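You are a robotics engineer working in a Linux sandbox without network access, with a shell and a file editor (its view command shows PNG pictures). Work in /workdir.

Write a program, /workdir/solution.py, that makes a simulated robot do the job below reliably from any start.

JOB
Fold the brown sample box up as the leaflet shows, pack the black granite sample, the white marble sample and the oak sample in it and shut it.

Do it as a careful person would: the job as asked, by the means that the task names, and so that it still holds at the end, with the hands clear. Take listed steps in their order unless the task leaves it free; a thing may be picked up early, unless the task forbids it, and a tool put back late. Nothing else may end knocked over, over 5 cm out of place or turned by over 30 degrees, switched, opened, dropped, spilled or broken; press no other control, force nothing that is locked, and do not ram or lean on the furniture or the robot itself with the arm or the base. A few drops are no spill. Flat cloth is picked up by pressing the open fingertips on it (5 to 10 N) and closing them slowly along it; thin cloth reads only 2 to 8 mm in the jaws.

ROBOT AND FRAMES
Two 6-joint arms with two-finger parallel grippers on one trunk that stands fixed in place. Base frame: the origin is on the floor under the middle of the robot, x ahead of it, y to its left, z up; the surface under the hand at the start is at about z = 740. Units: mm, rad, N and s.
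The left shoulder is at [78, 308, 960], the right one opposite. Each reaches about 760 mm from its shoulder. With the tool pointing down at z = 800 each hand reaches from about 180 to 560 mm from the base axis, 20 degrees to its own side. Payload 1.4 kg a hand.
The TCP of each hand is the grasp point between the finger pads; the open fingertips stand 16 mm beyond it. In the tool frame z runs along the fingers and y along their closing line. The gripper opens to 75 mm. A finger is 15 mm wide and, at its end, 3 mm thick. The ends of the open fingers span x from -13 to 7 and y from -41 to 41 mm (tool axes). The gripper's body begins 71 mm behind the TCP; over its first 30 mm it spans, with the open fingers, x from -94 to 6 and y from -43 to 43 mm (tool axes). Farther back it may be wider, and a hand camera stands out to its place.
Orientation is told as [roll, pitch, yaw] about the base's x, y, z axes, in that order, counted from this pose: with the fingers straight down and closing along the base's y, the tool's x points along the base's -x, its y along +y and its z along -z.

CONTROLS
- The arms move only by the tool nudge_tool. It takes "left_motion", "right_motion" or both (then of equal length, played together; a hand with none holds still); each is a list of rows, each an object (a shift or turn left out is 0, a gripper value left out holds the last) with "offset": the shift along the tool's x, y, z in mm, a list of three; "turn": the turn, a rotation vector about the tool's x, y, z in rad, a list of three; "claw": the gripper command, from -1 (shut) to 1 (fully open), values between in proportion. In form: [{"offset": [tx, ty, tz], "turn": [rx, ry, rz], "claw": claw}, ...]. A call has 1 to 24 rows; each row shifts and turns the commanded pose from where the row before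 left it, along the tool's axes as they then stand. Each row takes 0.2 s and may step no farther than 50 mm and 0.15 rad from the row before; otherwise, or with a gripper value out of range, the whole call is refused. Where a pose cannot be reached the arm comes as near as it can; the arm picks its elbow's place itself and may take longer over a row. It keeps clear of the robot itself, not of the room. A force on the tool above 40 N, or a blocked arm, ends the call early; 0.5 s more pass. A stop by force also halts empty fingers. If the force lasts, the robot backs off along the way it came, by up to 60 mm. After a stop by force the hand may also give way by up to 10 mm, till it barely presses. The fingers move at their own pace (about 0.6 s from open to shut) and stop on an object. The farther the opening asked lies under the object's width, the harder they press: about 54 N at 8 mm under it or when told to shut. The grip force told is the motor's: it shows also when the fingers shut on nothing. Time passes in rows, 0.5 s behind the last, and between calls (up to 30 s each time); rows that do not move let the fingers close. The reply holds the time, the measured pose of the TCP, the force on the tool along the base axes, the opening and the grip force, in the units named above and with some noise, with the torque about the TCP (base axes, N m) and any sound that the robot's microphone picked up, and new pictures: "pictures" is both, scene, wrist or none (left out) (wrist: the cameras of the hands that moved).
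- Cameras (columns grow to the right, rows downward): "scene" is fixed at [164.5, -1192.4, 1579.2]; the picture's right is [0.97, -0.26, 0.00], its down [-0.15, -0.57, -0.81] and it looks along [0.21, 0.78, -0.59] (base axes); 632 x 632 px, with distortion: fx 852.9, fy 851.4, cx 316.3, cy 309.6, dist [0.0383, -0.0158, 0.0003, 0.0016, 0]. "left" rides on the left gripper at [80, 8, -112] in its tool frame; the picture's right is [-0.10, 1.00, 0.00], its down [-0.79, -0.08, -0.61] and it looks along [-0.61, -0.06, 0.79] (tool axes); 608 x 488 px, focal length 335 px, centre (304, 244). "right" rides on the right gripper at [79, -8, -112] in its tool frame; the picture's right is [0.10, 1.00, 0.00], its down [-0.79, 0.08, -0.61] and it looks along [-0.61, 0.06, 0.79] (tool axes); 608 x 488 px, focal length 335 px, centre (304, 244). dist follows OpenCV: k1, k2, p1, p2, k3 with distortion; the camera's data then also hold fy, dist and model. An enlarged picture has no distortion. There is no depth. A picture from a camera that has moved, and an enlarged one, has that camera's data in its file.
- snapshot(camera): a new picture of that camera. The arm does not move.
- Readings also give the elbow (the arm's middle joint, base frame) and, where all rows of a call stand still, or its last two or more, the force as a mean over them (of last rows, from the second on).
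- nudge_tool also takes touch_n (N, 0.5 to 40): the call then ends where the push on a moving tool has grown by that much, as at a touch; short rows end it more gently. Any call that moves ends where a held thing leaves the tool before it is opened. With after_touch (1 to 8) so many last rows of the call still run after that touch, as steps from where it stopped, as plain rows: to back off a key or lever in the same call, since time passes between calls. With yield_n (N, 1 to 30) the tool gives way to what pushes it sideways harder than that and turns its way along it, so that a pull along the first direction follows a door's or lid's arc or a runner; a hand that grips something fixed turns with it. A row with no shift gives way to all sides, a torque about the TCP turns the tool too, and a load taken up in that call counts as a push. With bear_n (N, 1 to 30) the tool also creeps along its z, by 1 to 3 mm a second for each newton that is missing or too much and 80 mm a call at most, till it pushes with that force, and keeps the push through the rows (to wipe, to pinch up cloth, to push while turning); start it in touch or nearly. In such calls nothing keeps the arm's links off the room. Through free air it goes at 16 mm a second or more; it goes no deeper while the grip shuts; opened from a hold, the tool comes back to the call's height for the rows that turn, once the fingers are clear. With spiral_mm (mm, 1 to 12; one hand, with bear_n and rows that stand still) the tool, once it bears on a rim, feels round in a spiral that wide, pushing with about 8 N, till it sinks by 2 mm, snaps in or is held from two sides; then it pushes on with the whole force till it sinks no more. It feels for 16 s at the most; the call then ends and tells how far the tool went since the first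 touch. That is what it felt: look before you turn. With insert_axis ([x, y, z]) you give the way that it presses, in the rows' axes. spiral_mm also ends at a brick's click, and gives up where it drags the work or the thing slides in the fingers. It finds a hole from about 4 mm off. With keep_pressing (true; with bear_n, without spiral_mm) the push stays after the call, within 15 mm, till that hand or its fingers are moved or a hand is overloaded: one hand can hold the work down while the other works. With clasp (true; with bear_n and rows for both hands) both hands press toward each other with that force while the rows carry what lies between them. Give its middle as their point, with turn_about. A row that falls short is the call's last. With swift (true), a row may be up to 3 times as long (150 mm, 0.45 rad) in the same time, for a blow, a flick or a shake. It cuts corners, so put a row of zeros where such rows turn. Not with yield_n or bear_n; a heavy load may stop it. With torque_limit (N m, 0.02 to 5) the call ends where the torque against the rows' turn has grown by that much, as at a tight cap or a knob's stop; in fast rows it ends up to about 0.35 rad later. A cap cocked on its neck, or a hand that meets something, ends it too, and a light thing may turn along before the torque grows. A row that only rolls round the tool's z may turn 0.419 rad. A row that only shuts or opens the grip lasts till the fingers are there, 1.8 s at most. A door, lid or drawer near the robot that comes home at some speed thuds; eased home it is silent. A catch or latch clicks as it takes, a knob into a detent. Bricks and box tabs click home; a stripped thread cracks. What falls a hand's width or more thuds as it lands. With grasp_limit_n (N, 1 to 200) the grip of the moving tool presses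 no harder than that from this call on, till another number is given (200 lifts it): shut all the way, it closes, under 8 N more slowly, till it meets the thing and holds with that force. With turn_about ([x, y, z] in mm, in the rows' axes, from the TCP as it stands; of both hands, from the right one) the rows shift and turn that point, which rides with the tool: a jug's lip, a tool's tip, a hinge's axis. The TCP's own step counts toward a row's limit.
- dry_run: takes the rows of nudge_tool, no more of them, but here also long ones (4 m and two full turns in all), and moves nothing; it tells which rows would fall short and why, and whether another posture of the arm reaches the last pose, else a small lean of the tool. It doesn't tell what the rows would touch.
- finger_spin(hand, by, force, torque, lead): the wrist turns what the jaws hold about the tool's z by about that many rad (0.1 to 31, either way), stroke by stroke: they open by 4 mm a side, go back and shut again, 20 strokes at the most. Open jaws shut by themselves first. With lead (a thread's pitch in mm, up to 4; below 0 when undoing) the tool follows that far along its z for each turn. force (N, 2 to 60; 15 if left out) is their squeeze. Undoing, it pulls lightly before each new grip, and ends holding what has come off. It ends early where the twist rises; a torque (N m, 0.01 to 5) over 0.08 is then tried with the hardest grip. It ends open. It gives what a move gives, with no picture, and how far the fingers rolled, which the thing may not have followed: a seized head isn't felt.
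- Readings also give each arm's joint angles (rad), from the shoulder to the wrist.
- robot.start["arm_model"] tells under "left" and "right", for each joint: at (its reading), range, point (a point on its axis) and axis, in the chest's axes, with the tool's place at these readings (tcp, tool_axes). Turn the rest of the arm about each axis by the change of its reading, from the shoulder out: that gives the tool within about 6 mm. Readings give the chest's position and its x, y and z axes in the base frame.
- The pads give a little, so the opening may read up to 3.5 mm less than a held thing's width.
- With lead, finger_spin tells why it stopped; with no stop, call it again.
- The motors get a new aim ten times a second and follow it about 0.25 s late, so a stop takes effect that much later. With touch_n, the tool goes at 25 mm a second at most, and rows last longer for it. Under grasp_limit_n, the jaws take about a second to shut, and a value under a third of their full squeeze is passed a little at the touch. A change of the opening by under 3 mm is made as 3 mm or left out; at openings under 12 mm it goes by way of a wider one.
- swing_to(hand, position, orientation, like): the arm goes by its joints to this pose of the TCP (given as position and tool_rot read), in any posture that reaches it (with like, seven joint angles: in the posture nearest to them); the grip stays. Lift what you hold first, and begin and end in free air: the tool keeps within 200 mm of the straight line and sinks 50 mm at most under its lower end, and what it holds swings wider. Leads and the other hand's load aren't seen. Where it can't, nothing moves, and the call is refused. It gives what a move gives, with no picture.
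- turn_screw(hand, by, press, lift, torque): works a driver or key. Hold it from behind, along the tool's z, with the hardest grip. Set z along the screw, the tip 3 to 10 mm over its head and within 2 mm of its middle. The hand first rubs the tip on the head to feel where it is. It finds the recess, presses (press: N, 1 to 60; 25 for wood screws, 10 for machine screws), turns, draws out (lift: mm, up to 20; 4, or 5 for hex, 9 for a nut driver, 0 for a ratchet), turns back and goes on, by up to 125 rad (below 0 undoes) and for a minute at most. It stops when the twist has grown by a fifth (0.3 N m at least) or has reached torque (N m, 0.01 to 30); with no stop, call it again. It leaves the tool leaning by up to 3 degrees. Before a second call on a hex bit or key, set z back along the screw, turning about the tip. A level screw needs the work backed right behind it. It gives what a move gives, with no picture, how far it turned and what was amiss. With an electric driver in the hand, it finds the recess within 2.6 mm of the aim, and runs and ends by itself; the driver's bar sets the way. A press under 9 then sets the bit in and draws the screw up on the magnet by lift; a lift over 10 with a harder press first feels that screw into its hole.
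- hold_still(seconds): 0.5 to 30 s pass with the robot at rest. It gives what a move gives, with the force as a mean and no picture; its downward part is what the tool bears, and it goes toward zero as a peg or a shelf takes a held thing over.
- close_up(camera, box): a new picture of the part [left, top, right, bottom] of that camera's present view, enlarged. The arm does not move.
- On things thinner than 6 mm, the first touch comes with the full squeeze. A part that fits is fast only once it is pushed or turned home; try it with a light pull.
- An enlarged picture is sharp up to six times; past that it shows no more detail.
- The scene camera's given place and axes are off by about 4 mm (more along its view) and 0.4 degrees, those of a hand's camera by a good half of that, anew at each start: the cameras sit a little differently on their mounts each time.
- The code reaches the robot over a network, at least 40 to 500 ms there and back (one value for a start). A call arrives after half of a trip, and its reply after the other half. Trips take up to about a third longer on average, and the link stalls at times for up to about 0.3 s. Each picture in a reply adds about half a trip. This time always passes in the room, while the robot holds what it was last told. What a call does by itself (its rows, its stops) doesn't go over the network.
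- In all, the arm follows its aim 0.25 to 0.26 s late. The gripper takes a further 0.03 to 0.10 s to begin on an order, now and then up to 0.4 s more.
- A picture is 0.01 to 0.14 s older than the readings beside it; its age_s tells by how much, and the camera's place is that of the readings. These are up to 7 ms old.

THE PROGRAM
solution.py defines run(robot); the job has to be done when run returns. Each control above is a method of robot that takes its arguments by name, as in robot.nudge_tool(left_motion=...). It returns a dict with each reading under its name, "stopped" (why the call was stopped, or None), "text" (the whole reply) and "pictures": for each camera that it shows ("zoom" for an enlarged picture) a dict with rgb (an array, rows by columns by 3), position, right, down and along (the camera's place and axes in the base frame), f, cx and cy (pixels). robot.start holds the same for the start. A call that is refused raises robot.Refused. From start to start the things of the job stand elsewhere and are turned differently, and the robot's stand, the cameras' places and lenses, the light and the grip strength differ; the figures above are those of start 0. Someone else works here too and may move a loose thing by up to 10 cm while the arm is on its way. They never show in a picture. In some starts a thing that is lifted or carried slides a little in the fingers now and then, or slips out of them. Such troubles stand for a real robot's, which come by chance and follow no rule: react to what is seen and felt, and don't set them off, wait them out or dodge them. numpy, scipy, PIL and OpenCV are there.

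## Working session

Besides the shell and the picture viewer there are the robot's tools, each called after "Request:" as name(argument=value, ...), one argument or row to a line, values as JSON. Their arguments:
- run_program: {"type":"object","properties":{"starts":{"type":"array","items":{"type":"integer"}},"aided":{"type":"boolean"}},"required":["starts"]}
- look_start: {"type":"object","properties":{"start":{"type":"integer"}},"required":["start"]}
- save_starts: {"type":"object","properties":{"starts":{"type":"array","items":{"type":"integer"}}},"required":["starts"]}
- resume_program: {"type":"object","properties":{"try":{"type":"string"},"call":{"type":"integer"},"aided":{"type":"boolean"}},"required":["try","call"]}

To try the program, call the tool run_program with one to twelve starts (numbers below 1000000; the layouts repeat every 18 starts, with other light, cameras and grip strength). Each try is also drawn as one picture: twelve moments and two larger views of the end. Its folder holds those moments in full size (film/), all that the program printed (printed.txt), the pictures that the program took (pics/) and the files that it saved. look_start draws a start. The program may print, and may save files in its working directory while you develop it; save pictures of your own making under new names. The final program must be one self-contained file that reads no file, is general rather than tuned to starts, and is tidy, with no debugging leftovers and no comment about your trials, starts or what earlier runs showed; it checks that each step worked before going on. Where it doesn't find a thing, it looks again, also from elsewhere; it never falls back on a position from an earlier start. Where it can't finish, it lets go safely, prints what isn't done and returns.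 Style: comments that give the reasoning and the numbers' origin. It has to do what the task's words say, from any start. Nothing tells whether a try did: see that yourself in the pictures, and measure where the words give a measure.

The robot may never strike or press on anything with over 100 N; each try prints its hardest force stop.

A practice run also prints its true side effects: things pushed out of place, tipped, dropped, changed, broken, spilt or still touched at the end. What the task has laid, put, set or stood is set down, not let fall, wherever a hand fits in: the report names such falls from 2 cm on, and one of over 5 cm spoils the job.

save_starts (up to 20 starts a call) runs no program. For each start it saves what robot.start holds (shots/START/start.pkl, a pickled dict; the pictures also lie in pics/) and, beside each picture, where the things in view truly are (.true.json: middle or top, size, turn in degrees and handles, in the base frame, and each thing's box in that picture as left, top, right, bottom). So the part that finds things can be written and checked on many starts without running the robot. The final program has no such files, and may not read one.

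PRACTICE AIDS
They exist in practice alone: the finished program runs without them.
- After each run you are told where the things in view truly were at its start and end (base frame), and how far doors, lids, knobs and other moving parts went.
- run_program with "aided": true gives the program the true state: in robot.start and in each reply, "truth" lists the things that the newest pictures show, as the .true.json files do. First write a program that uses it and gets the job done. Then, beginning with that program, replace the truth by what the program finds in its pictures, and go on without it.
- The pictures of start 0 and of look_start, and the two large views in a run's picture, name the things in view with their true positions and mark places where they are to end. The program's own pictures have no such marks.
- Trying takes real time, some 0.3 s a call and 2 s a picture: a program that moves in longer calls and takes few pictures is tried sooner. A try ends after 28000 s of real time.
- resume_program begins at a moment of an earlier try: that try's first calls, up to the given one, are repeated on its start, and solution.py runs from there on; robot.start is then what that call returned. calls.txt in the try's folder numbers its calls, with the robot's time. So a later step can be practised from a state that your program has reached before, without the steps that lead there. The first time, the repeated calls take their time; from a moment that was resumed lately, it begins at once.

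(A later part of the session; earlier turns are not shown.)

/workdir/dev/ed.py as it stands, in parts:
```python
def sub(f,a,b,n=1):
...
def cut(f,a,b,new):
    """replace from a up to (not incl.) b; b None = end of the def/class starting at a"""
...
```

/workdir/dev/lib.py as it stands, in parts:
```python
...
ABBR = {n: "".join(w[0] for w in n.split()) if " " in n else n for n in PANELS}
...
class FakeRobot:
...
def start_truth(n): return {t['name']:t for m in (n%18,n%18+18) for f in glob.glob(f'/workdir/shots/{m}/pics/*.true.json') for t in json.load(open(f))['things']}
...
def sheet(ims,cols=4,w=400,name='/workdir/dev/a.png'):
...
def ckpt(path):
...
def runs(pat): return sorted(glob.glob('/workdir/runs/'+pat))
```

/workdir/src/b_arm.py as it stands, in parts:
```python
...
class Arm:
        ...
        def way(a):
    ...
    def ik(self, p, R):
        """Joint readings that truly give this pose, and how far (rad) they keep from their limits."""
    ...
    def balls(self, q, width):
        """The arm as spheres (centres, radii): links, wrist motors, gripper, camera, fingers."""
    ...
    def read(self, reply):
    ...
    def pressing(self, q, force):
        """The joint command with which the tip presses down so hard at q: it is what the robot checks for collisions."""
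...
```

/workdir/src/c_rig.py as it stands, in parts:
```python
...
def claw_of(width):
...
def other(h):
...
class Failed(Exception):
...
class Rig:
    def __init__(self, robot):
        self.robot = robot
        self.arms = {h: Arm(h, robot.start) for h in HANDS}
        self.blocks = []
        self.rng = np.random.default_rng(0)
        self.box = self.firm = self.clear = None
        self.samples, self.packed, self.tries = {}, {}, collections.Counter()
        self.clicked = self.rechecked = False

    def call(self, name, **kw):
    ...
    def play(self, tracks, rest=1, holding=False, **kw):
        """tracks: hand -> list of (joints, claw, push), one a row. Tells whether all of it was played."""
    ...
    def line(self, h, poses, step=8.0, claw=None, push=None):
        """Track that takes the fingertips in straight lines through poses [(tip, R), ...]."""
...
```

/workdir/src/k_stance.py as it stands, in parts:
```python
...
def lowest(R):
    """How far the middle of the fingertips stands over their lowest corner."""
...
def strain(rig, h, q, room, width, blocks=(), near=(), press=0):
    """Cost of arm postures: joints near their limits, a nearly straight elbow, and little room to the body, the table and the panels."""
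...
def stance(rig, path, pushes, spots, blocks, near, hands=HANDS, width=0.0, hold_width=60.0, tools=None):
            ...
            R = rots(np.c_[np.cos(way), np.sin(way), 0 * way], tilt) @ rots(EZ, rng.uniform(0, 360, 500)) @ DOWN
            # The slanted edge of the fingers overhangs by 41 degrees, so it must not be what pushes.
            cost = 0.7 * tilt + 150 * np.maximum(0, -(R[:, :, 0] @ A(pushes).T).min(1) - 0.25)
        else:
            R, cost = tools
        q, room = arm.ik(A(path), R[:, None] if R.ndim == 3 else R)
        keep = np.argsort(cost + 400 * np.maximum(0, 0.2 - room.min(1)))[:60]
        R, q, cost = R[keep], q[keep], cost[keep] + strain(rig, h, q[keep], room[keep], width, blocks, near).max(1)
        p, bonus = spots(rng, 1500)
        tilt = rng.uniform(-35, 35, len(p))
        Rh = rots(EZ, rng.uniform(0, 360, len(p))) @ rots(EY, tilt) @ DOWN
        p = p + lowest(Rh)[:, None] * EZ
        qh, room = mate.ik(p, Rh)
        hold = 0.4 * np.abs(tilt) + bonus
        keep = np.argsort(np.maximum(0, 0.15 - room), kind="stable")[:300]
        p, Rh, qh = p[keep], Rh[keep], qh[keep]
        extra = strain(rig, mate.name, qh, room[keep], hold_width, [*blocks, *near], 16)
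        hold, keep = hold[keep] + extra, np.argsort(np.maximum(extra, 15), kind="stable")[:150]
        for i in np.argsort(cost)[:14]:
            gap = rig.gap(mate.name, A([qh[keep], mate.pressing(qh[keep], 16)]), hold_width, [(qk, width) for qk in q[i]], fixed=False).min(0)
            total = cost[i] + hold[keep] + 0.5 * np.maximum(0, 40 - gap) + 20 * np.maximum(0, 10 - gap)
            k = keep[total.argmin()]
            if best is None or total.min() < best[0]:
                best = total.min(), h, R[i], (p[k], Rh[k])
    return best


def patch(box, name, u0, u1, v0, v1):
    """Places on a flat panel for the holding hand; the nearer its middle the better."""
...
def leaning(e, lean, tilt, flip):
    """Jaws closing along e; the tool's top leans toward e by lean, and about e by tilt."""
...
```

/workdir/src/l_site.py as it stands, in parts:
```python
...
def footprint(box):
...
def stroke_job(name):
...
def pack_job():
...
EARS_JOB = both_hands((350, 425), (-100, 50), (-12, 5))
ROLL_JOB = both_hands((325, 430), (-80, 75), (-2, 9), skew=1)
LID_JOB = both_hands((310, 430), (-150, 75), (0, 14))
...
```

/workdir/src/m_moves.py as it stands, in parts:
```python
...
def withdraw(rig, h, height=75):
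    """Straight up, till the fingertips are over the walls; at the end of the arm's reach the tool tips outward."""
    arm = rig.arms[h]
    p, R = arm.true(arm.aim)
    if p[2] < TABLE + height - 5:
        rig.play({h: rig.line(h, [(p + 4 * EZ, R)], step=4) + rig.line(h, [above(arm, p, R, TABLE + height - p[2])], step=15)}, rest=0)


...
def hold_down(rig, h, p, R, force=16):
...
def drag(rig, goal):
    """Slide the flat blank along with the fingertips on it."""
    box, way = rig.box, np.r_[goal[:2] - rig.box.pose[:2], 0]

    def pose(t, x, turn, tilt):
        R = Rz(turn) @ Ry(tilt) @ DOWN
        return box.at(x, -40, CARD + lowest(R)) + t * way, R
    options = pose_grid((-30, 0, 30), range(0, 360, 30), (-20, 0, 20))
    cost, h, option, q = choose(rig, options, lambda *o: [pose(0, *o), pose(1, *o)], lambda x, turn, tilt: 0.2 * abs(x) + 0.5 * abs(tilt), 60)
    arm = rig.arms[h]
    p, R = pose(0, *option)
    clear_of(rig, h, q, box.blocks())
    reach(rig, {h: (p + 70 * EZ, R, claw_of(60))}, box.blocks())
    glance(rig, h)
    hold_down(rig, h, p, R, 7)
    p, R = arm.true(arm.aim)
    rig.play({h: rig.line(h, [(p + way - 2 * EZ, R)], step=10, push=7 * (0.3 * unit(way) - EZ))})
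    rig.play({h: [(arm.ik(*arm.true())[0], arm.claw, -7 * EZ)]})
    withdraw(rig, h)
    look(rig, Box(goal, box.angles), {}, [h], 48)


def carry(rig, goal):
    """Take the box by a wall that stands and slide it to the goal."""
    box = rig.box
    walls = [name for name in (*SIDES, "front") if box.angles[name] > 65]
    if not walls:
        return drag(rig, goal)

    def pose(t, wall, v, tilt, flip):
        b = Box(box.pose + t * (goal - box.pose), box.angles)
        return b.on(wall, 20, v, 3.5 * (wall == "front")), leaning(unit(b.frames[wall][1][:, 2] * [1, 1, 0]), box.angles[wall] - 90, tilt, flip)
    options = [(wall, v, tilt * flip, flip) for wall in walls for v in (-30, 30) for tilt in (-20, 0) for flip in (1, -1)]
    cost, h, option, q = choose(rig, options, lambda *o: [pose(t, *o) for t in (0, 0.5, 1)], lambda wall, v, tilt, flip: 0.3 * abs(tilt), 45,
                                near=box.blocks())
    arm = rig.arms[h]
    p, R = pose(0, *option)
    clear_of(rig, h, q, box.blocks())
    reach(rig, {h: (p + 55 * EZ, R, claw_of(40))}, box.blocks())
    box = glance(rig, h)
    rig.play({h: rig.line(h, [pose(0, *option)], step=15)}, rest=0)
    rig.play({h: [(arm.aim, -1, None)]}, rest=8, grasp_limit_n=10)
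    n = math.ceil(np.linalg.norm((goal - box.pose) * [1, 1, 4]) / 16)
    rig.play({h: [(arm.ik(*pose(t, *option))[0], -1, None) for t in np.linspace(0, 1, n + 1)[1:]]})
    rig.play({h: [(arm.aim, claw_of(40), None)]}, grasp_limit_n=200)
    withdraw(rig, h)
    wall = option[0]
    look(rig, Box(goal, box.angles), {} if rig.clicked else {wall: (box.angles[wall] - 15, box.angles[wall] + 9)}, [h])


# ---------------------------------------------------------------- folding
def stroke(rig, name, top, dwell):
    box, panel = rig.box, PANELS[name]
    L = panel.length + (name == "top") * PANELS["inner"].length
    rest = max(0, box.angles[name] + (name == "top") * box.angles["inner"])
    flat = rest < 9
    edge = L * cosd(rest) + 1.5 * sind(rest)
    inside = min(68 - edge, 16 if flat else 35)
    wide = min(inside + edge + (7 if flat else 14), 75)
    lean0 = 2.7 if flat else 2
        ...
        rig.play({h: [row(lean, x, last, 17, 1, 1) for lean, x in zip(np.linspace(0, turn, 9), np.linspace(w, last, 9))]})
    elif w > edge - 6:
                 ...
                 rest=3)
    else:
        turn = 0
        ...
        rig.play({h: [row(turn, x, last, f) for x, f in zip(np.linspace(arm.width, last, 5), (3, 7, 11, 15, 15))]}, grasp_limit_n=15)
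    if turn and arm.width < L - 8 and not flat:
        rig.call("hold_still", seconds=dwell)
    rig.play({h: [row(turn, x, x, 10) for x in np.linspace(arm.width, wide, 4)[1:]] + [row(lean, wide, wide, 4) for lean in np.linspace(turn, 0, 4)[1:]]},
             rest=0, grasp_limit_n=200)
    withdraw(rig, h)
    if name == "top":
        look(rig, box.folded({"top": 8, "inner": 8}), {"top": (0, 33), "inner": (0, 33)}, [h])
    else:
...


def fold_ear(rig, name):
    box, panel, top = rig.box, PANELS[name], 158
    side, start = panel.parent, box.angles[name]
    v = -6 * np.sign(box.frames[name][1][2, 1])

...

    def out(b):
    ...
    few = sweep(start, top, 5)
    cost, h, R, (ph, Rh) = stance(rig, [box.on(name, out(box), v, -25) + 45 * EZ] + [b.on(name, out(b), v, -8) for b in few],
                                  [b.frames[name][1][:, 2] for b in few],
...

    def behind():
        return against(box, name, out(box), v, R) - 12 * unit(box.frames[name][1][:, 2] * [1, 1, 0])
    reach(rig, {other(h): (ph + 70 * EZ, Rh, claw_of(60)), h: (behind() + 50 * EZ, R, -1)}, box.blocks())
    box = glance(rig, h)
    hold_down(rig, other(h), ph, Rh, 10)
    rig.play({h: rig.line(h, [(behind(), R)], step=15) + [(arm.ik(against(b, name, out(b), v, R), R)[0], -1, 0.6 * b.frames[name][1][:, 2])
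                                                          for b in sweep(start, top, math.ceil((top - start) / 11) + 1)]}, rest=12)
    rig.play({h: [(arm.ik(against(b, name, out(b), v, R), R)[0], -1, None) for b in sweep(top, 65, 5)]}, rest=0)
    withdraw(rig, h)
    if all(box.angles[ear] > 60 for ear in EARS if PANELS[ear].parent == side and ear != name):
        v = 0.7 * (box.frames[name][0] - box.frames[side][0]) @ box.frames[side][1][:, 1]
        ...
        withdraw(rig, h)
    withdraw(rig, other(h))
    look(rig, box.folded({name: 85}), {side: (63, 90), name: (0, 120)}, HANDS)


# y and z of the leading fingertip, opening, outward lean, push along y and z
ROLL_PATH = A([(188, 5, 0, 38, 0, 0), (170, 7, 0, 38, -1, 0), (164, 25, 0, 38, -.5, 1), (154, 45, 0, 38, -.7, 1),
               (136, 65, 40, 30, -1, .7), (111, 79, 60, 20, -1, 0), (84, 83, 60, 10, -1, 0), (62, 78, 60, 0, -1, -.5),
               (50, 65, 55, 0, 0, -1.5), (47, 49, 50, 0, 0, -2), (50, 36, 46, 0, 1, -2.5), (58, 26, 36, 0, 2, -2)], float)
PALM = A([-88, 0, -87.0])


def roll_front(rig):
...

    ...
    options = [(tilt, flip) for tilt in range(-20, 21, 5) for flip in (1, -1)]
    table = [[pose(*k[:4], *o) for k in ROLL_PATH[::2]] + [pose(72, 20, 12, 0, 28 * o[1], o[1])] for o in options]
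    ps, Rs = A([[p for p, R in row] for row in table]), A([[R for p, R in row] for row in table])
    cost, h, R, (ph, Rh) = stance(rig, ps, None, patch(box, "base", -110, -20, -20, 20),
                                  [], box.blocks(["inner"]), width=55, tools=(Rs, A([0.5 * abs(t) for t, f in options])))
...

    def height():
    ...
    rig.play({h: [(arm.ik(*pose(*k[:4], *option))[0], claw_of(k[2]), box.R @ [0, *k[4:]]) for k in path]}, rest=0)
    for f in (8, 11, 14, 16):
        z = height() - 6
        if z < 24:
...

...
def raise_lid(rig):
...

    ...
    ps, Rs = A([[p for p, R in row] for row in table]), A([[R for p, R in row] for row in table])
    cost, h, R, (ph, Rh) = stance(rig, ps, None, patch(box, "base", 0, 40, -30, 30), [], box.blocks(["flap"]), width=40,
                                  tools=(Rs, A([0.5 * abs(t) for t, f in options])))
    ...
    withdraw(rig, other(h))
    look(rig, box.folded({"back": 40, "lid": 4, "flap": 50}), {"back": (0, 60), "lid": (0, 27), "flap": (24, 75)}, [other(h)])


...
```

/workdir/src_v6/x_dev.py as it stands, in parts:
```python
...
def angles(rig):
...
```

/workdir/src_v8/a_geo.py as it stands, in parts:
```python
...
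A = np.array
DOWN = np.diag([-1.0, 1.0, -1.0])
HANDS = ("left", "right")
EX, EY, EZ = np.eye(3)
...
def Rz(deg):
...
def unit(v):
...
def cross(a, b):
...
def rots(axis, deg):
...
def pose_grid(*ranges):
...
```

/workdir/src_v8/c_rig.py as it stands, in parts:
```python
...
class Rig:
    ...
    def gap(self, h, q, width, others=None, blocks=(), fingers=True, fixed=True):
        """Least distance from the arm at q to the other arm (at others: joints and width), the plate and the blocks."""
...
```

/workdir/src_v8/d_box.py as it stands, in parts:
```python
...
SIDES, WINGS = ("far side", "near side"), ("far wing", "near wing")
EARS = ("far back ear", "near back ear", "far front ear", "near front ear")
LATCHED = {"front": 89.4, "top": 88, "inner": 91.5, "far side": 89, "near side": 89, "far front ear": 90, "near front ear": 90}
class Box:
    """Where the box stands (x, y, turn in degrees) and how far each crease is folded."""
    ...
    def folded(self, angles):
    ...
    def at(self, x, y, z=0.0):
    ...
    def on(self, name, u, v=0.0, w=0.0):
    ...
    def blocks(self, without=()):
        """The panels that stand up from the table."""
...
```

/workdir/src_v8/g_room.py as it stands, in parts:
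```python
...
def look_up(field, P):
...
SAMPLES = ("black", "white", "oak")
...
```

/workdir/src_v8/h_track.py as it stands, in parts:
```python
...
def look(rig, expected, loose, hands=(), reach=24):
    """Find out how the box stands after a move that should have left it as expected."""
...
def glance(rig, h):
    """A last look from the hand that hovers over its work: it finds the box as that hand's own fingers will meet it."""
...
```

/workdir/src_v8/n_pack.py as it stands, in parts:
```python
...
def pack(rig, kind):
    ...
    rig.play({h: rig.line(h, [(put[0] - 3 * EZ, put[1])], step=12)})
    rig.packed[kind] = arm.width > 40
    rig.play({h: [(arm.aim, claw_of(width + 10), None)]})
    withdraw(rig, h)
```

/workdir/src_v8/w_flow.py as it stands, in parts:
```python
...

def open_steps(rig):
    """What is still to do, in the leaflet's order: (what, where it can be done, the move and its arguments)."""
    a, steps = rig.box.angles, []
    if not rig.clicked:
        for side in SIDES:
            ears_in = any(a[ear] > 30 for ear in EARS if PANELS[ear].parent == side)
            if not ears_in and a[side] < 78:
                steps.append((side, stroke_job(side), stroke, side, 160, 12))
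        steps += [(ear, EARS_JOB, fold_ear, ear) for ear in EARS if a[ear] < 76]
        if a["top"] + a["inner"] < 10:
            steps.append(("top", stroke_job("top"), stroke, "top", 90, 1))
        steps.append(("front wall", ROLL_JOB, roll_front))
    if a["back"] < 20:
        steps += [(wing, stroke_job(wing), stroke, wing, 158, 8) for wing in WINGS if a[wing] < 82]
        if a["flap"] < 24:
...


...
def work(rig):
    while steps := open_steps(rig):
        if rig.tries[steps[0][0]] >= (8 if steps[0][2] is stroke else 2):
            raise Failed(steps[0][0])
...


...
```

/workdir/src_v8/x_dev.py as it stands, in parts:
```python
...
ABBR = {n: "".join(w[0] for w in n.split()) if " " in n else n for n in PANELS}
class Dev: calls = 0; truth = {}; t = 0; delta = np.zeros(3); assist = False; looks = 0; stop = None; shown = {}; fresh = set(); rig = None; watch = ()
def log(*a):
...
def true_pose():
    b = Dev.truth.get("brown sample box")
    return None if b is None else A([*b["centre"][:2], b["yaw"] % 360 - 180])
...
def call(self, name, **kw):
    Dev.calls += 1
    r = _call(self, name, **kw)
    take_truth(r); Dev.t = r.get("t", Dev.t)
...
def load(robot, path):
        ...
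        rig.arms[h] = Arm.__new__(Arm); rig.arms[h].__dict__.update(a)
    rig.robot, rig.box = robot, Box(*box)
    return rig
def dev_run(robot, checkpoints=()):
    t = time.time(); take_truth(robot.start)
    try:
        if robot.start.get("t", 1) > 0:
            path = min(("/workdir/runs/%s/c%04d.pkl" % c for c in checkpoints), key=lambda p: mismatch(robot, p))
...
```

```bash
cd /workdir && cat > dev/t1.py <<'E'
exec(open('/workdir/dev/ed.py').read())
cut('m','def carry(',None,'''def carry(rig, goal, walls=(*SIDES, "front")):
    """Take the box by a wall that stands and slide it to the goal. A side wall is set upright on the way."""
    box = rig.box
    walls = [name for name in walls if box.angles[name] > (45 if name in rig.done else 65)]
    if not walls:
        return drag(rig, goal)

    def pose(t, angle, wall, v, tilt, flip):
        b = Box(box.pose + t * (goal - box.pose), box.angles | {wall: angle or box.angles[wall]})
        return b.on(wall, 20, v, 3.5 * (wall == "front")), leaning(unit(b.frames[wall][1][:, 2] * [1, 1, 0]), b.angles[wall] - 90, tilt, flip)
    options = [(wall, v, tilt * flip, flip) for wall in walls for v in (-30, 30) for tilt in (-20, 0) for flip in (1, -1)]
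    cost, h, option, q = choose(rig, options, lambda *o: [pose(0, None, *o), pose(0.5, 90, *o), pose(1, 90, *o)],
                                lambda wall, v, tilt, flip: 0.3 * abs(tilt) + 8 * ("upright " + wall in rig.done), 45, near=box.blocks())
    arm, wall = rig.arms[h], option[0]
    p, R = pose(0, None, *option)
    clear_of(rig, h, q, box.blocks())
    reach(rig, {h: (p - 55 * R[:, 2], R, claw_of(40))}, box.blocks())
    box = glance(rig, h)
    rig.play({h: rig.line(h, [pose(0, None, *option)], step=15)}, rest=0)
    rig.play({h: [(arm.aim, -1, None)]}, rest=8, grasp_limit_n=10)
    upright = 90 if rig.clicked else 93
    n = math.ceil(np.linalg.norm((goal - box.pose) * [1, 1, 4]) / 16)
    rig.play({h: rig.line(h, [pose(0, upright, *option)], step=15)
              + [(arm.ik(*pose(t, upright, *option))[0], -1, None) for t in np.linspace(0, 1, n + 1)[1:]]}, rest=max(1, 12 - n))
    rig.play({h: [(arm.aim, claw_of(40), None)]}, grasp_limit_n=200)
    withdraw(rig, h)
    if rig.clicked:
        look(rig, Box(goal, box.angles), {}, [h])
    elif look(rig, Box(goal, box.angles | {wall: 81}), {wall: (60, 90)}, [h]).angles[wall] > 75:
        rig.done.add("upright " + wall)
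''')
cut('m','    if all(box.angles[ear] > 60 for ear in EARS','    withdraw(rig, other(h))\n    look(rig, box.folded({name: 85})','')
sub('m','''    look(rig, box.folded({name: 85}), {side: (63, 90), name: (0, 120)}, HANDS)
''','''    if look(rig, box.folded({name: 85, side: 76}), {side: (60, 90), name: (0, 120)}, HANDS).angles[name] > (75 if "front" in name else 68):
        rig.done.add(name)
''')
sub('m','''    hold_down(rig, other(h), ph, Rh, 10)
    rig.play({h: rig.line(h, [(behind()''','''    hold_down(rig, other(h), ph, Rh, 10)
    rig.done.discard("upright " + side)
    rig.play({h: rig.line(h, [(behind()''')
sub('m','''    if turn and arm.width < L - 8 and not flat:
        rig.call''','''    doubled = turn and arm.width < L - 8 and not flat
    if doubled:
        rig.call''')
sub('m','def stroke(rig, name, top, dwell):','def stroke(rig, name, top, dwell, enough):')
cut('m','''    if name == "top":
        look(rig''','\n\ndef fold_ear','''    box = look(rig, box.folded({name: min(85, 2 * rest + 15)}), {name: (0, 36 if name == "top" else min(111, 3 * rest + 60))}, [h])
    if box.angles[name] > enough - 6 * (doubled and rest > 36):
        rig.done.add(name)
''')
cut('m','ROLL_PATH = ','PALM =','''ROLL_PATH = A([(188, 5, 0, 38, 0, 0), (170, 7, 0, 38, -1, 0), (164, 25, 0, 38, -.5, 1), (154, 45, 0, 38, -.7, 1),
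               (136, 65, 40, 38, -1, .7), (111, 80, 50, 38, -1, 0), (84, 85, 50, 38, -1, 0), (62, 82, 50, 38, -1.3, -.3),
               (44, 75, 50, 38, -1.7, -.6), (40, 61, 47, 26, -1.3, -1.2), (41, 48, 44, 16, -.8, -2), (44, 35, 40, 10, -.4, -2.5),
               (50, 25, 34, 5, 0, -2.5), (56, 19, 28, 0, 0, -2)], float)
''')
sub('m','for k in ROLL_PATH[::2]] + [pose(72, 20, 12, 0, 28 * o[1], o[1])]','for k in ROLL_PATH[[0, 5, 8, 10, 12]]] + [pose(56, 20, 28, 0, 26 * o[1], o[1])]')
sub('m','patch(box, "base", -110, -20, -20, 20)','patch(box, "base", -66, -20, -20, 20)')
cut('m','    for f in (8, 11, 14, 16):\n        z = height() - 6','    withdraw(rig, h)\n    withdraw(rig, other(h))\n    if rig.clicked','''    for f in (6, 9, 12, 15, 18):
        z = height() - 6
        if z < 21:
            break
        y = np.interp(z, [19, 25, 35], [56, 50, 44])
        rig.play({h: [(arm.ik(*pose(y, z, 86 - y, 0, *option))[0], claw_of(86 - y), f * (-EZ + max(0, 45 - z) / 60 * Y))]}, rest=2)
    if height() > 32:
        raise Failed("the inner wall rests on an ear")
    rig.play({h: [(arm.ik(*pose(56, z, 28, 0, t, flip))[0], claw_of(28), None)
                  for z, t in [*np.linspace((max(19, height()), tilt), (20, 26 * flip), 6), (15, 26 * flip), (11, 26 * flip)]]})
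    low, R = height(), pose(0, 0, 0, 0, 26 * flip, flip)[1]

    def press(f, y, width, rest, **kw):
        F = -f * (EZ + 0.1 * Y)
        push = np.r_[F, cross(R @ PALM, F)] if f else None
        p = pose(y, low, 0, 0, 26 * flip, flip)[0]
        rig.play({h: [(arm.ik(p + (F / 12 if f else 3 * EZ) * k, R)[0], claw_of(width), push) for k in (0.9, 1)]}, rest=rest, **kw)
    press(14, 70, 28, 1)
    press(24, 70, 28, 1)
    press(24, 70, 37, 10)
    for attempt in range(6):
        press(0, 70 if attempt == 0 else 78, arm.width, 1)
        press(0, 78, 0, 5, grasp_limit_n=25)
        press(14, 78, 0, 1)
        press(24, 78, 0, 1)
        if not rig.clicked:
            press(24, 78, 9.4, 6, grasp_limit_n=200)
        if not rig.clicked:
            press(24, 78, 22, 6)
        if rig.clicked:
            break
    rig.play({h: [(arm.aim, claw_of(34), arm.push)] * 3 + [(arm.aim, claw_of(34), None)]}, grasp_limit_n=200)
''')
cut('w','def open_steps(',None,'''def open_steps(rig):
    """What is still to do, in the leaflet's order: (what, where it can be done, the move and its arguments)."""
    steps = [(side, stroke_job(side), stroke, side, 160, 12, 79) for side in SIDES]
    steps += [(ear, EARS_JOB, fold_ear, ear) for ear in EARS]
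    steps += [("top", stroke_job("top"), stroke, "top", 90, 1, 9)]
    steps += [("upright " + side, ROLL_JOB, carry, rig.box.pose, [side]) for side in SIDES]
    steps = [] if rig.clicked else steps + [("front wall", ROLL_JOB, roll_front)]
    steps += [(wing, stroke_job(wing), stroke, wing, 158, 8, 85) for wing in WINGS]
    steps += [("flap", stroke_job("flap"), stroke, "flap", 90, 1, 22)]
    steps += [("back wall", lambda *at: LID_JOB(*at) + pack_job()(*at), raise_lid)]
    steps += [(kind + " sample", pack_job(), pack, kind) for kind in SAMPLES]
    steps += [("lid", LID_JOB, shut_lid)]
    return [step for step in steps if step[0] not in rig.done]
''')
sub('w','>= (8 if steps[0][2] is stroke else 2)','>= (14 if steps[0][2] is stroke else 5)')
sub('c','self.samples, self.packed, self.tries = {}, {}, collections.Counter()','self.samples, self.done, self.tries = {}, set(), collections.Counter()')
sub('n','    rig.packed[kind] = arm.width > 40\n','    if arm.width > 40:\n        rig.done.add(kind + " sample")\n')
sub('m','''    look(rig, box.folded({"back": 40, "lid": 4, "flap": 50}), {"back": (0, 60), "lid": (0, 27), "flap": (24, 75)}, [other(h)])
''','''    box = look(rig, box.folded({"back": 36, "lid": 10, "flap": 45}), {"back": (0, 60), "lid": (0, 27), "flap": (24, 75)}, [other(h)])
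    if box.angles["back"] > 20:
        rig.done.add("back wall")
''')
sub('x','''    Dev.calls += 1
''','''    n = len(kw.get("left_motion") or kw.get("right_motion") or ())
    if name == "nudge_tool" and Dev.chunk and n > Dev.chunk:
        for i in range(0, n, Dev.chunk):
            r = call(self, name, **{k: v[i:i + Dev.chunk] if "motion" in k else v for k, v in kw.items()})
            if r["stopped"]: break
        return r
    Dev.calls += 1
''')
sub('x','class Dev: calls = 0;','class Dev: chunk = 0; calls = 0;')
sub('x','''    rig.robot, rig.box = robot, Box(*box)
''','''    rig.robot, rig.box = robot, Box(*box)
    if not hasattr(rig, "done"):
        a = rig.box.angles
        rig.done = {n for n in (*SIDES, *EARS, *WINGS) if a[n] > 60} | {n for n in ("top", "flap") if a[n] > 9} | {k + " sample" for k in rig.packed}
        rig.done |= {"back wall"} if a["back"] > 20 else set()
''')
E
python3 dev/t1.py; cat > dev/map2.py <<'E'
exec(open('/workdir/dev/lib.py').read())
class Got(Exception): pass
C=[]
_st,_ch=stance,choose
def stance(*a,**k): r=_st(*a,**k); C.append(r[0]); return r
def choose(*a,**k): r=_ch(*a,**k); C.append(r[0]); return r
def reach(*a,**k): raise Got
def clear_of(*a): pass
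rig=Rig(FakeRobot(0))
def cost(pose,ang,f,*a):
    rig.box=Box(pose,ang); C.clear()
    try: f(rig,*a)
    except Got: return min(99,sum(C))
sides=dict.fromkeys(SIDES,78); ears=sides|dict.fromkeys(EARS,85); lat=ears|LATCHED|dict.fromkeys(WINGS,88)
ops={'ears':lambda p:max(cost(p,sides,fold_ear,e) for e in EARS),'roll':lambda p:cost(p,ears|{'top':14},roll_front),'raise':lambda p:cost(p,lat|{'flap':35},raise_lid),'shut':lambda p:cost(p,lat|{'flap':45,'back':36,'lid':10},shut_lid)}
for e in EARS: ops[ABBR[e]]=lambda p,e=e:cost(p,sides,fold_ear,e)
xs,ys,ts=[eval(a) for a in sys.argv[2:5]]
for name in sys.argv[1].split(','):
    print(name,'groups y',ys,'theta',ts)
    for x in xs: print(x,' | '.join(' '.join('%2d'%ops[name]([x,y,t]) for t in ts) for y in ys))
E
export OMP_NUM_THREADS=1; time python3 dev/map2.py roll '(310,340,370,400,430)' '(-150,-75,0,75)' '(-20,-10,0,10,20,30,40)'
```

```text
roll groups y (-150, -75, 0, 75) theta (-20, -10, 0, 10, 20, 30, 40)Traceback (most recent call last):
  File "/workdir/dev/map2.py", line 20, in <module>
    for x in xs: print(x,' | '.join(' '.join('%2d'%ops[name]([x,y,t]) for t in ts) for y in ys))
                         ~~~~~~~~~~^^^^^^^^^^^^^^^^^^^^^^^^^^^^^^^^^^^^^^^^^^^^^^^^^^^^^^^^^^^^
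  File "/workdir/dev/map2.py", line 20, in <genexpr>
    for x in xs: print(x,' | '.join(' '.join('%2d'%ops[name]([x,y,t]) for t in ts) for y in ys))
                                    ~~~~~~~~^^^^^^^^^^^^^^^^^^^^^^^^^^^^^^^^^^^^^^
  File "/workdir/dev/map2.py", line 20, in <genexpr>
    for x in xs: print(x,' | '.join(' '.join('%2d'%ops[name]([x,y,t]) for t in ts) for y in ys))
                                                   ~~~~~~~~~^^^^^^^^^
  File "/workdir/dev/map2.py", line 15, in <lambda>
    ops={'ears':lambda p:max(cost(p,sides,fold_ear,e) for e in EARS),'roll':lambda p:cost(p,ears|{'top':14},roll_front),'raise':lambda p:cost(p,lat|{'flap':35},raise_lid),'shut':lambda p:cost(p,lat|{'flap':45,'back':36,'lid':10},shut_lid)}
                                                                                     ~~~~^^^^^^^^^^^^^^^^^^^^^^^^^^^^^^
  File "/workdir/dev/map2.py", line 12, in cost
    try: f(rig,*a)
         ~^^^^^^^^
  File "/tmp/smoke/all.py", line 1484, in roll_front
    cost, h, R, (ph, Rh) = stance(rig, ps, None, patch(box, "base", -66, -20, -20, 20),
                           ~~~~~~^^^^^^^^^^^^^^^^^^^^^^^^^^^^^^^^^^^^^^^^^^^^^^^^^^^^^^
                                  [], box.blocks(["inner"]), width=55, tools=(Rs, A([0.5 * abs(t) for t, f in options])))
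                                  ^^^^^^^^^^^^^^^^^^^^^^^^^^^^^^^^^^^^^^^^^^^^^^^^^^^^^^^^^^^^^^^^^^^^^^^^^^^^^^^^^^^^^^^
  File "/workdir/dev/map2.py", line 5, in stance
    def stance(*a,**k): r=_st(*a,**k); C.append(r[0]); return r
                          ~~~^^^^^^^^
  File "/tmp/smoke/all.py", line 1157, in stance
    extra = strain(rig, mate.name, qh, room[keep], hold_width, [*blocks, *near], 16)
  File "/tmp/smoke/all.py", line 1124, in strain
    gap = np.minimum(rig.gap(h, q, width, (), blocks), rig.gap(h, q, width, (), [floor, *near], fingers=False))
                                                                                ^^^^^^^^^^^^^^
TypeError: Value after * must be an iterable, not int

real	0m0.992s
user	0m0.529s
sys	0m0.145s
```

```bash
cd /workdir && sed -i 's/hold_width, \[\*blocks, \*near\], 16)/hold_width, [*blocks, *near], press=16)/' src/k_stance.py; export OMP_NUM_THREADS=1; (python3 dev/map2.py ears '(310,340,370,400,430)' '(-150,-75,0,75)' '(-30,-20,-10,0,10,20)' > /tmp/ears.txt &) ; time python3 dev/map2.py roll '(310,340,370,400,430)' '(-150,-75,0,75)' '(-20,-10,0,10,20,30,40)'
```

```text
roll groups y (-150, -75, 0, 75) theta (-20, -10, 0, 10, 20, 30, 40)
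310 99 99 88 99 99 99 99 | 75 19 33 99 99 99 99 | 43 25 42 99 99 99 99 | 34 37 38 99 99 99 99
340 99 99 99 53 99 99 99 | 99 92 23 55 99 99 99 | 99 46 33 99 99 99 99 | 34 22 23 82 99 99 99
370 99 99 99 99 99 99 99 | 99 99 73 24 99 99 99 | 95 29 24 25 99 99 99 | 23 22 22 30 99 99 99
400 99 99 99 99 99 99 99 | 99 99 99 69 25 99 99 | 99 99 50 22 25 99 99 | 63 25 21 31 40 99 99
430 99 99 99 99 99 99 99 | 99 99 99 99 65 33 99 | 99 99 99 45 28 69 99 | 99 99 56 32 36 38 99
real	2m2.463s
user	1m31.291s
sys	0m27.034s
```

```bash
cd /workdir && cat > dev/t2.py <<'E'
exec(open('/workdir/dev/lib.py').read())
for n in range(18):
    T=start_truth(n)
    print(n,'|'.join('%s %s %d'%(k.split()[-1] if 'box' in k or 'board' in k else k[:12],np.round(t['centre'][:2]).astype(int).tolist(),t.get('yaw',0)) for k,t in T.items() if 'centre' in t and not k.startswith('brown sample box ') and not any(k.startswith(s) for s in ('black','oak'))))
ims=[]
for d in runs('068*'):
    rig=ckpt(sorted(glob.glob(d+'/c*.pkl'))[0])
    xs,ys=np.meshgrid(np.arange(750,100,-2.5),np.arange(600,-700,-2.5),indexing='ij'); P=np.stack([xs,ys,0*xs],-1)
    c,f=look_up(rig.clear,P),look_up(rig.firm,P)
    im=np.dstack([(c<0)*255,(f>0)*160,0*c+60]).astype(np.uint8)
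    for p in footprint(rig.box): cv2.circle(im,(int((600-p[1])/2.5),int((750-p[0])/2.5)),1,(255,255,255),-1)
    for x in (300,400,500): im[int((750-x)/2.5),::6]=0
    im[::6,240]=0
    cv2.putText(im,d[-2:],(5,20),0,.6,(255,255,255),2); ims.append(im)
sheet(ims,3,440)
E
OMP_NUM_THREADS=1 python3 dev/t2.py
```

```text
0 box [433, -248] 149|white marble [484, 100] -76|green plug [552, 470] -175
1 box [380, -167] -148|white marble [572, 158] 116|green plug [496, 494] -176|blue plug [535, 533] 176
2 box [307, -81] -176|white marble [428, 228] 92|board [428, 228] 96
3 box [347, 3] 169|white marble [470, 307] 99|green plug [398, 624] -172|blue plug [434, 665] -180
4 box [430, -36] 163|white marble [541, 266] -116|board [541, 266] -112
5 box [288, -103] 143|white marble [490, 143] -72|board [490, 143] -68
6 box [440, -180] 147|white marble [415, 123] 135|board [415, 123] 139
7 box [280, -180] 137|white marble [378, 63] 54|green plug [485, 406] 177|blue plug [528, 439] 169
8 box [303, -208] 146|white marble [352, 86] -93|board [352, 86] -89|leaflet [593, -263] -107
9 box [299, -128] 169|white marble [395, 136] -107|board [395, 136] -103|leaflet [621, -235] -109
10 box [383, -154] 176|white marble [371, 142] 114|board [371, 142] 118
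11 box [393, -106] 155|white marble [500, 251] 122|green plug [484, 594] -174|blue plug [521, 633] 178
12 box [350, -50] 139|white marble [504, 193] -138
13 box [374, -187] -164|white marble [346, 197] -54|board [346, 197] -50
14 box [505, -66] 168|white marble [516, 187] -87
15 box [371, -75] 152|white marble [426, 188] -122|board [426, 188] -118
16 box [401, -44] -164|white marble [464, 290] -107|board [464, 290] -103
17 box [481, -121] -172|white marble [555, 234] 63|green plug [569, 579] -175|board [555, 234] 67
```

View /workdir/dev/a.png

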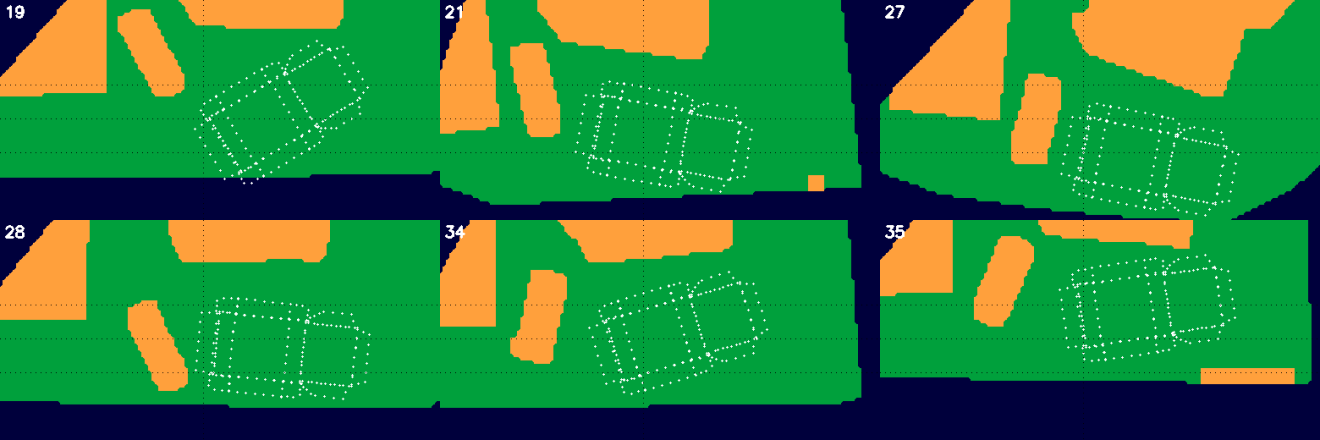

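```bash
cd /workdir && cat /tmp/ears.txt; cat > dev/t2.py <<'E'
exec(open('/workdir/dev/lib.py').read())
rig=Rig(FakeRobot(0))
names=['up']*6+['fore']*7+['w0','w1','w2']+['g']*3+['rail']*9+['cam']*4+['fin']*14
for bp in ([350,0,0],[340,0,10],[350,-170,0],[350,-170,-20],[300,-180,0],[420,-180,0]):
  box=Box(bp,dict.fromkeys(SIDES,82)|dict.fromkeys(EARS,85)); print(bp)
  def pose(y, z, width, lean, tilt, flip):
        Y = box.R[:, 1]; R = leaning(Y, lean, tilt, flip)
        return box.at(0, y, z) + flip * R[:, 1] * width / 2 + 48 * cross(Y * flip, -EZ), R
  for h in HANDS:
   for flip in (1,-1):
    P=[pose(*k[:4],0,flip) for k in ROLL_PATH[[0,8,12]]]+[pose(56,20,28,0,26*flip,flip)]
    q,room=rig.arms[h].ik(A([p for p,R in P]),A([R for p,R in P])); lim=rig.arms[h].lim
    if h=='left' or room.min()>-.3: print('  ',h[0],flip,'X%+d'%((P[0][0]-box.o)@box.R[:,0]),'room',np.round(100*room),np.minimum(q-lim[:,0],lim[:,1]-q).argmin(1)+1,'q3',q[:,2],'gap',rig.gap(h,q,50,()).round())
E
OMP_NUM_THREADS=1 python3 dev/t2.py
```

```text
[350, 0, 0]
   l 1 X-48 room [76. 80. 96. 36.] [3 3 4 4] q3 [2.3 2.3 1.9 1.4] gap [ 24.  38.  36. 104.]
   l -1 X+48 room [-108.  -59.  -44.  -32.] [6 6 6 6] q3 [2.3 2.2 1.9 2.3] gap [125. 125. 125.  77.]
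[340, 0, 10]
   l 1 X-47 room [ 44.  60. 102.  50.] [3 3 4 4] q3 [2.6 2.5 2.  1.6] gap [-18.  20.  21.  84.]
   l -1 X+47 room [-84. -33. -23.  -6.] [6 6 6 6] q3 [2.6 2.4 2.  2.2] gap [68. 90. 97. 58.]
[350, -170, 0]
   l 1 X-48 room [ 85. 109.  63. -43.] [3 5 4 3] q3 [2.2 1.8 1.2 0.2] gap [24. 40. 39. 90.]
   l -1 X+48 room [-45. -18. -16.  -6.] [6 6 6 6] q3 [2.2 1.8 1.1 1.5] gap [125. 125. 124.  78.]
[350, -170, -20]
   l 1 X-48 room [ 87.  92.  50. -77.] [5 5 4 4] q3 [1.6 1.4 1.  0.2] gap [127.  92.  70.  92.]
   l -1 X+48 room [-96. -63. -54. -49.] [6 6 6 6] q3 [1.5 1.4 0.9 1.6] gap [202. 161. 142. 105.]
[300, -180, 0]
   l 1 X-48 room [ 67. 104.  71. -17.] [3 6 4 3] q3 [2.4 2.  1.3 0.3] gap [-18.  23.  21.  66.]
   l -1 X+48 room [-33.  -8.  -6.   6.] [6 6 6 6] q3 [2.4 2.  1.3 1.5] gap [75. 75. 74. 36.]
   r 1 X-48 room [-15.  24.  92.  56.] [4 4 3 4] q3 [0.7 1.6 2.1 1.8] gap [-18.  32.  17.  62.]
[420, -180, 0]
   l 1 X-48 room [ 95. 104.   4. -92.] [5 3 3 3] q3 [1.9 1.5 0.5 0.2] gap [ 95. 102. 100. 112.]
   l -1 X+48 room [-52. -27. -26. -18.] [6 6 6 6] q3 [1.8 1.4 0.2 1.2] gap [196. 196. 165. 145.]
```

```bash
cd /workdir && cat > dev/t1.py <<'E'
exec(open('/workdir/dev/ed.py').read())
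cut('m','    def pose(y, z, width, lean, tilt, flip):\n        Y = box.R','    arm = rig.arms[h]\n    first','''    def pose(y, z, width, lean, x, tilt, twist, flip):
        R = leaning(box.R[:, 1], lean, tilt * flip, flip) @ Rz(twist * lean / 38)
        return box.at(x * flip, y, z) + flip * R[:, 1] * width / 2, R
    options = pose_grid((-50, 0, 50), (-20, -10, 0, 10, 20), (-20, 0, 20), (1, -1))
    table = [[pose(*k[:4], *o) for k in ROLL_PATH[[0, 5, 8, 10, 12]]] + [pose(56, 20, 28, 0, *PINCH, o[3])] for o in options]
    ps, Rs = A([[p for p, R in row] for row in table]), A([[R for p, R in row] for row in table])
    cost, h, k, (ph, Rh) = stance(rig, ps, Rs, np.abs(options) @ [0.03, 0.4, 0.3, 0], patch(box, "base", -66, -20, -30, 30),
                                  [], box.blocks(["inner"]), 55)
    option, flip = options[k], options[k, 3]
''')
sub('m','PALM = A(','PINCH = -60, 26, 0\nPALM = A(')
cut('m','    rig.play({h: [(arm.ik(*pose(56, z, 28, 0, t, flip))','\n    def press(','''    turn = np.linspace((max(19, height()), *option), (20, *PINCH, flip), 7)
    rig.play({h: [(arm.ik(*pose(56, z, 28, 0, *o))[0], claw_of(28), None) for z, *o in [*turn, (15, *turn[-1, 1:]), (11, *turn[-1, 1:])]]})
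    low, R = height(), pose(0, 0, 0, 0, *PINCH, flip)[1]
''')
sub('m','p = pose(y, low, 0, 0, 26 * flip, flip)[0]','p = pose(y, low, 0, 0, *PINCH, flip)[0]')
cut('k','def stance(','        p, bonus = spots','''def stance(rig, path, tools, own, spots, blocks, near, width=0.0, hold_width=60.0):
    """Choose the hand that works, which of the ways (path and tools, with their own costs) it takes, and where and how the other holds.

    blocks are kept clear of the working fingers too, near only of the rest of that hand.
    """
    rng, best = rig.rng, None
    for h in HANDS:
        arm, mate = rig.arms[h], rig.arms[other(h)]
        q, room = arm.ik(path, tools)
        ways = np.argsort(own + 400 * np.maximum(0, 0.2 - room.min(1)))[:60]
        q, cost = q[ways], own[ways] + strain(rig, h, q[ways], room[ways], width, blocks, near).max(1)
        if best and best[0] < cost.min():
            break
''')
sub('k','best = total.min(), h, R[i], (p[k], Rh[k])','best = total.min(), h, ways[i], (p[k], Rh[k])')
cut('m','    cost, h, R, (ph, Rh) = stance(rig, [box.on(name, out(box)','\n    def behind','''    way, tilt = rig.rng.uniform(0, 2 * math.pi, 500), rig.rng.uniform(0, 30, 500)
    tools = rots(np.c_[np.cos(way), np.sin(way), 0 * way], tilt) @ rots(EZ, rig.rng.uniform(0, 360, 500)) @ DOWN
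    # The slanted edge of the fingers overhangs by 41 degrees, so it must not be what pushes.
    slanted = np.maximum(0, -(tools[:, :, 0] @ A([b.frames[name][1][:, 2] for b in few]).T).min(1) - 0.25)
    cost, h, k, (ph, Rh) = stance(rig, A([box.on(name, out(box), v, -25) + 45 * EZ] + [b.on(name, out(b), v, -8) for b in few]),
                                  tools[:, None], 0.7 * tilt + 150 * slanted,
                                  patch(box, "front", -20, 80, -50, 50) if "back" in name else patch(box, "lid", 0, 120, -60, 60),
                                  box.blocks([name, side]), box.blocks() + few[-1].blocks())
    arm, R = rig.arms[h], tools[k]
''')
cut('m','    cost, h, R, (ph, Rh) = stance(rig, ps, None, patch(box, "base", 0, 40','    arm = rig.arms[h]\n    p, R = grip','''    cost, h, k, (ph, Rh) = stance(rig, ps, Rs, 0.5 * np.abs(options)[:, 0], patch(box, "base", 0, 40, -30, 30), [], box.blocks(["flap"]), 40)
    option = options[k]
''')
E
python3 dev/t1.py; export OMP_NUM_THREADS=1; cat /tmp/ears.txt; (python3 dev/map2.py roll '(370,400,430)' '(-220,-150,-75,0)' '(-10,0,10,20,30,40)' > /tmp/r2.txt &) ; time python3 dev/map2.py roll '(280,310,340)' '(-220,-150,-75,0)' '(-10,0,10,20,30,40)'; sleep 4; cat /tmp/r2.txt
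```

```text
roll groups y (-220, -150, -75, 0) theta (-10, 0, 10, 20, 30, 40)
280 99 74 95 83 99 99 | 58 81 78 75 99 99 | 74 39 58 47 99 99 | 40 62 60 57 99 99
310 99 89 99 72 99 99 | 99 44 28 49 99 99 | 38 34 33 39 73 99 | 40 42 73 48 89 99
340 99 99 81 99 74 99 | 99 99 58 29 37 99 | 55 32 33 53 49 99 | 26 45 49 36 39 99
roll groups y (-220, -150, -75, 0) theta (-10, 0, 10, 20, 30, 40)
370 99 99 68 99 99 99 | 99 99 98 45 82 55 | 99 40 43 25 39 46 | 31 21 31 29 39 67
400 99 99 82 99 99 99 | 99 99 99 99 51 99 | 99 99 42 29 34 99 | 69 18 39 32 34 56
430 99 99 99 99 99 99 | 99 99 99 70 99 99 | 99 99 99 45 43 34 | 99 90 39 75 48 62
real	1m12.465s
user	0m34.415s
sys	0m10.881s
```

```bash
cd /workdir && pkill -f map2.py; cat /tmp/ears.txt; cat > dev/t2.py <<'E'
exec(open('/workdir/dev/lib.py').read())
rig=Rig(FakeRobot(0)); L,Rr=rig.arms['left'],rig.arms['right']
names=['up']*6+['fore']*7+['w0','w1','w2']+['g']*3+['rail']*9+['cam']*4+['fin']*14
for bp in ([350,0,0],[340,-75,10],[350,-180,0],[350,-180,15],[350,-180,30],[300,-200,10],[300,-200,25],[400,-180,20],[400,-180,35]):
  box=Box(bp,dict.fromkeys(SIDES,82)|dict.fromkeys(EARS,85)); near=box.blocks(['inner'])
  def pose(y, z, width, lean, x, tilt, twist, flip):
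        R = leaning(box.R[:, 1], lean, tilt * flip, flip) @ Rz(twist * lean / 38)
        return box.at(x * flip, y, z) + flip * R[:, 1] * width / 2, R
  options = pose_grid((-50, 0, 50), (-20, -10, 0, 10, 20), (-20, 0, 20), (1, -1))
  table = [[pose(*k[:4], *o) for k in ROLL_PATH[[0, 5, 8, 10, 12]]] + [pose(56, 20, 28, 0, *PINCH, o[3])] for o in options]
  q,room=L.ik(A([[p for p, R in row] for row in table]), A([[R for p, R in row] for row in table]))
  own=np.abs(options) @ [0.03, 0.4, 0.3, 0]; st=strain(rig,'left',q,room,55,[],near)
  H=pose_grid((-30,0,30),(-66,-50),range(0,360,15),(-40,-30,-20,0,20,30,40))
  Rh=rots(EZ,H[:,2]+bp[2])@rots(EY,H[:,3])@DOWN; p=box.o+np.c_[H[:,:2],3+lowest(Rh)]@box.R.T
  qh,rm=Rr.ik(p,Rh); sh=strain(rig,'right',qh,rm,60,near,press=16); k=sh<25; H,qh,sh=H[k],qh[k],sh[k]
  for flip in (1,-1):
    best=None
    for i in [i for i in np.argsort(own+st.max(1)) if options[i,3]==flip][:12]:
        g=rig.gap('right',A([qh,Rr.pressing(qh,16)]),60,[(x,55) for x in q[i]],fixed=False).min(0)
        t=own[i]+st[i].max()+sh+.2*abs(H[:,3])+0.5 * np.maximum(0, 40 - g) + 20 * np.maximum(0, 10 - g); j=t.argmin()
        if best is None or t[j]<best[0]: best=t[j],i,j,g[j]
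    t,i,j,g=best
    C,r=L.balls(q[i],55); Co,ro=Rr.balls(qh[j],60); d=np.linalg.norm(C[:,:,None]-Co,axis=3)-r[:,None]-ro; a,b,c=np.unravel_index(d.argmin(),d.shape)
    if t<400: print(bp,options[i].astype(int),'tot %.0f own %.0f'%(t,own[i]),st[i].astype(int),'hold',H[j].astype(int),int(sh[j]),'gap %.0f'%g,a,names[b],names[c])
E
time OMP_NUM_THREADS=1 python3 dev/t2.py
```

```text
[350, 0, 0] [0 0 0 1] tot 19 own 0 [0 0 0 0 0 2] hold [  0 -66 315   0] 6 gap 18 5 w2 w2
[340, -75, 10] [50  0  0  1] tot 21 own 2 [0 0 0 0 0 0] hold [  0 -66  30 -30] 0 gap 14 5 rail fin
[340, -75, 10] [  0   0 -20  -1] tot 89 own 6 [64  0  0 12 48 70] hold [  0 -66 345   0] 0 gap 15 5 w2 cam
[350, -180, 0] [  0   0 -20  -1] tot 328 own 6 [ 63   3   0  49 175 309] hold [  0 -66 345   0] 0 gap 15 5 fin fin
[350, -180, 15] [0 0 0 1] tot 99 own 0 [23  0  0  0  0 85] hold [  0 -66 330   0] 0 gap 13 5 w2 w1
[350, -180, 15] [-50  20 -20  -1] tot 36 own 16 [0 0 0 0 0 0] hold [  0 -66   0   0] 6 gap 11 5 fin fin
[350, -180, 30] [ 50  10 -20   1] tot 38 own 12 [0 0 0 0 0 1] hold [  0 -66 315   0] 13 gap 16 5 w2 g
[350, -180, 30] [-50 -20   0  -1] tot 39 own 10 [0 0 0 0 0 0] hold [-30 -66   0   0] 0 gap 9 4 w2 w0
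[300, -200, 10] [50  0  0  1] tot 40 own 2 [ 0  0  0  0  9 23] hold [  0 -66 330   0] 0 gap 12 5 w2 w1
[300, -200, 10] [-50   0 -20  -1] tot 51 own 8 [0 0 0 0 0 0] hold [ 30 -66  45 -40] 23 gap 18 3 fin fin
[300, -200, 25] [ 50  20 -20   1] tot 49 own 16 [6 0 0 0 2 0] hold [  0 -66 315   0] 15 gap 18 5 w2 g
[300, -200, 25] [-50 -20 -20  -1] tot 229 own 16 [171   0   0   0   0   0] hold [ 30 -66  45 -40] 21 gap 14 4 fin fin
[400, -180, 20] [ 0 10  0 -1] tot 23 own 4 [0 0 0 0 0 1] hold [  0 -66   0   0] 3 gap 12 5 fin fin
[400, -180, 35] [50  0  0  1] tot 65 own 2 [ 0  0  0  0 10 39] hold [  0 -66 315   0] 10 gap 13 5 w2 g
[400, -180, 35] [-50  10   0  -1] tot 70 own 6 [20  0  0  0  3 29] hold [ 30 -66   0   0] 21 gap 14 5 w2 cam
real	0m9.629s
user	0m7.825s
sys	0m1.371s
```

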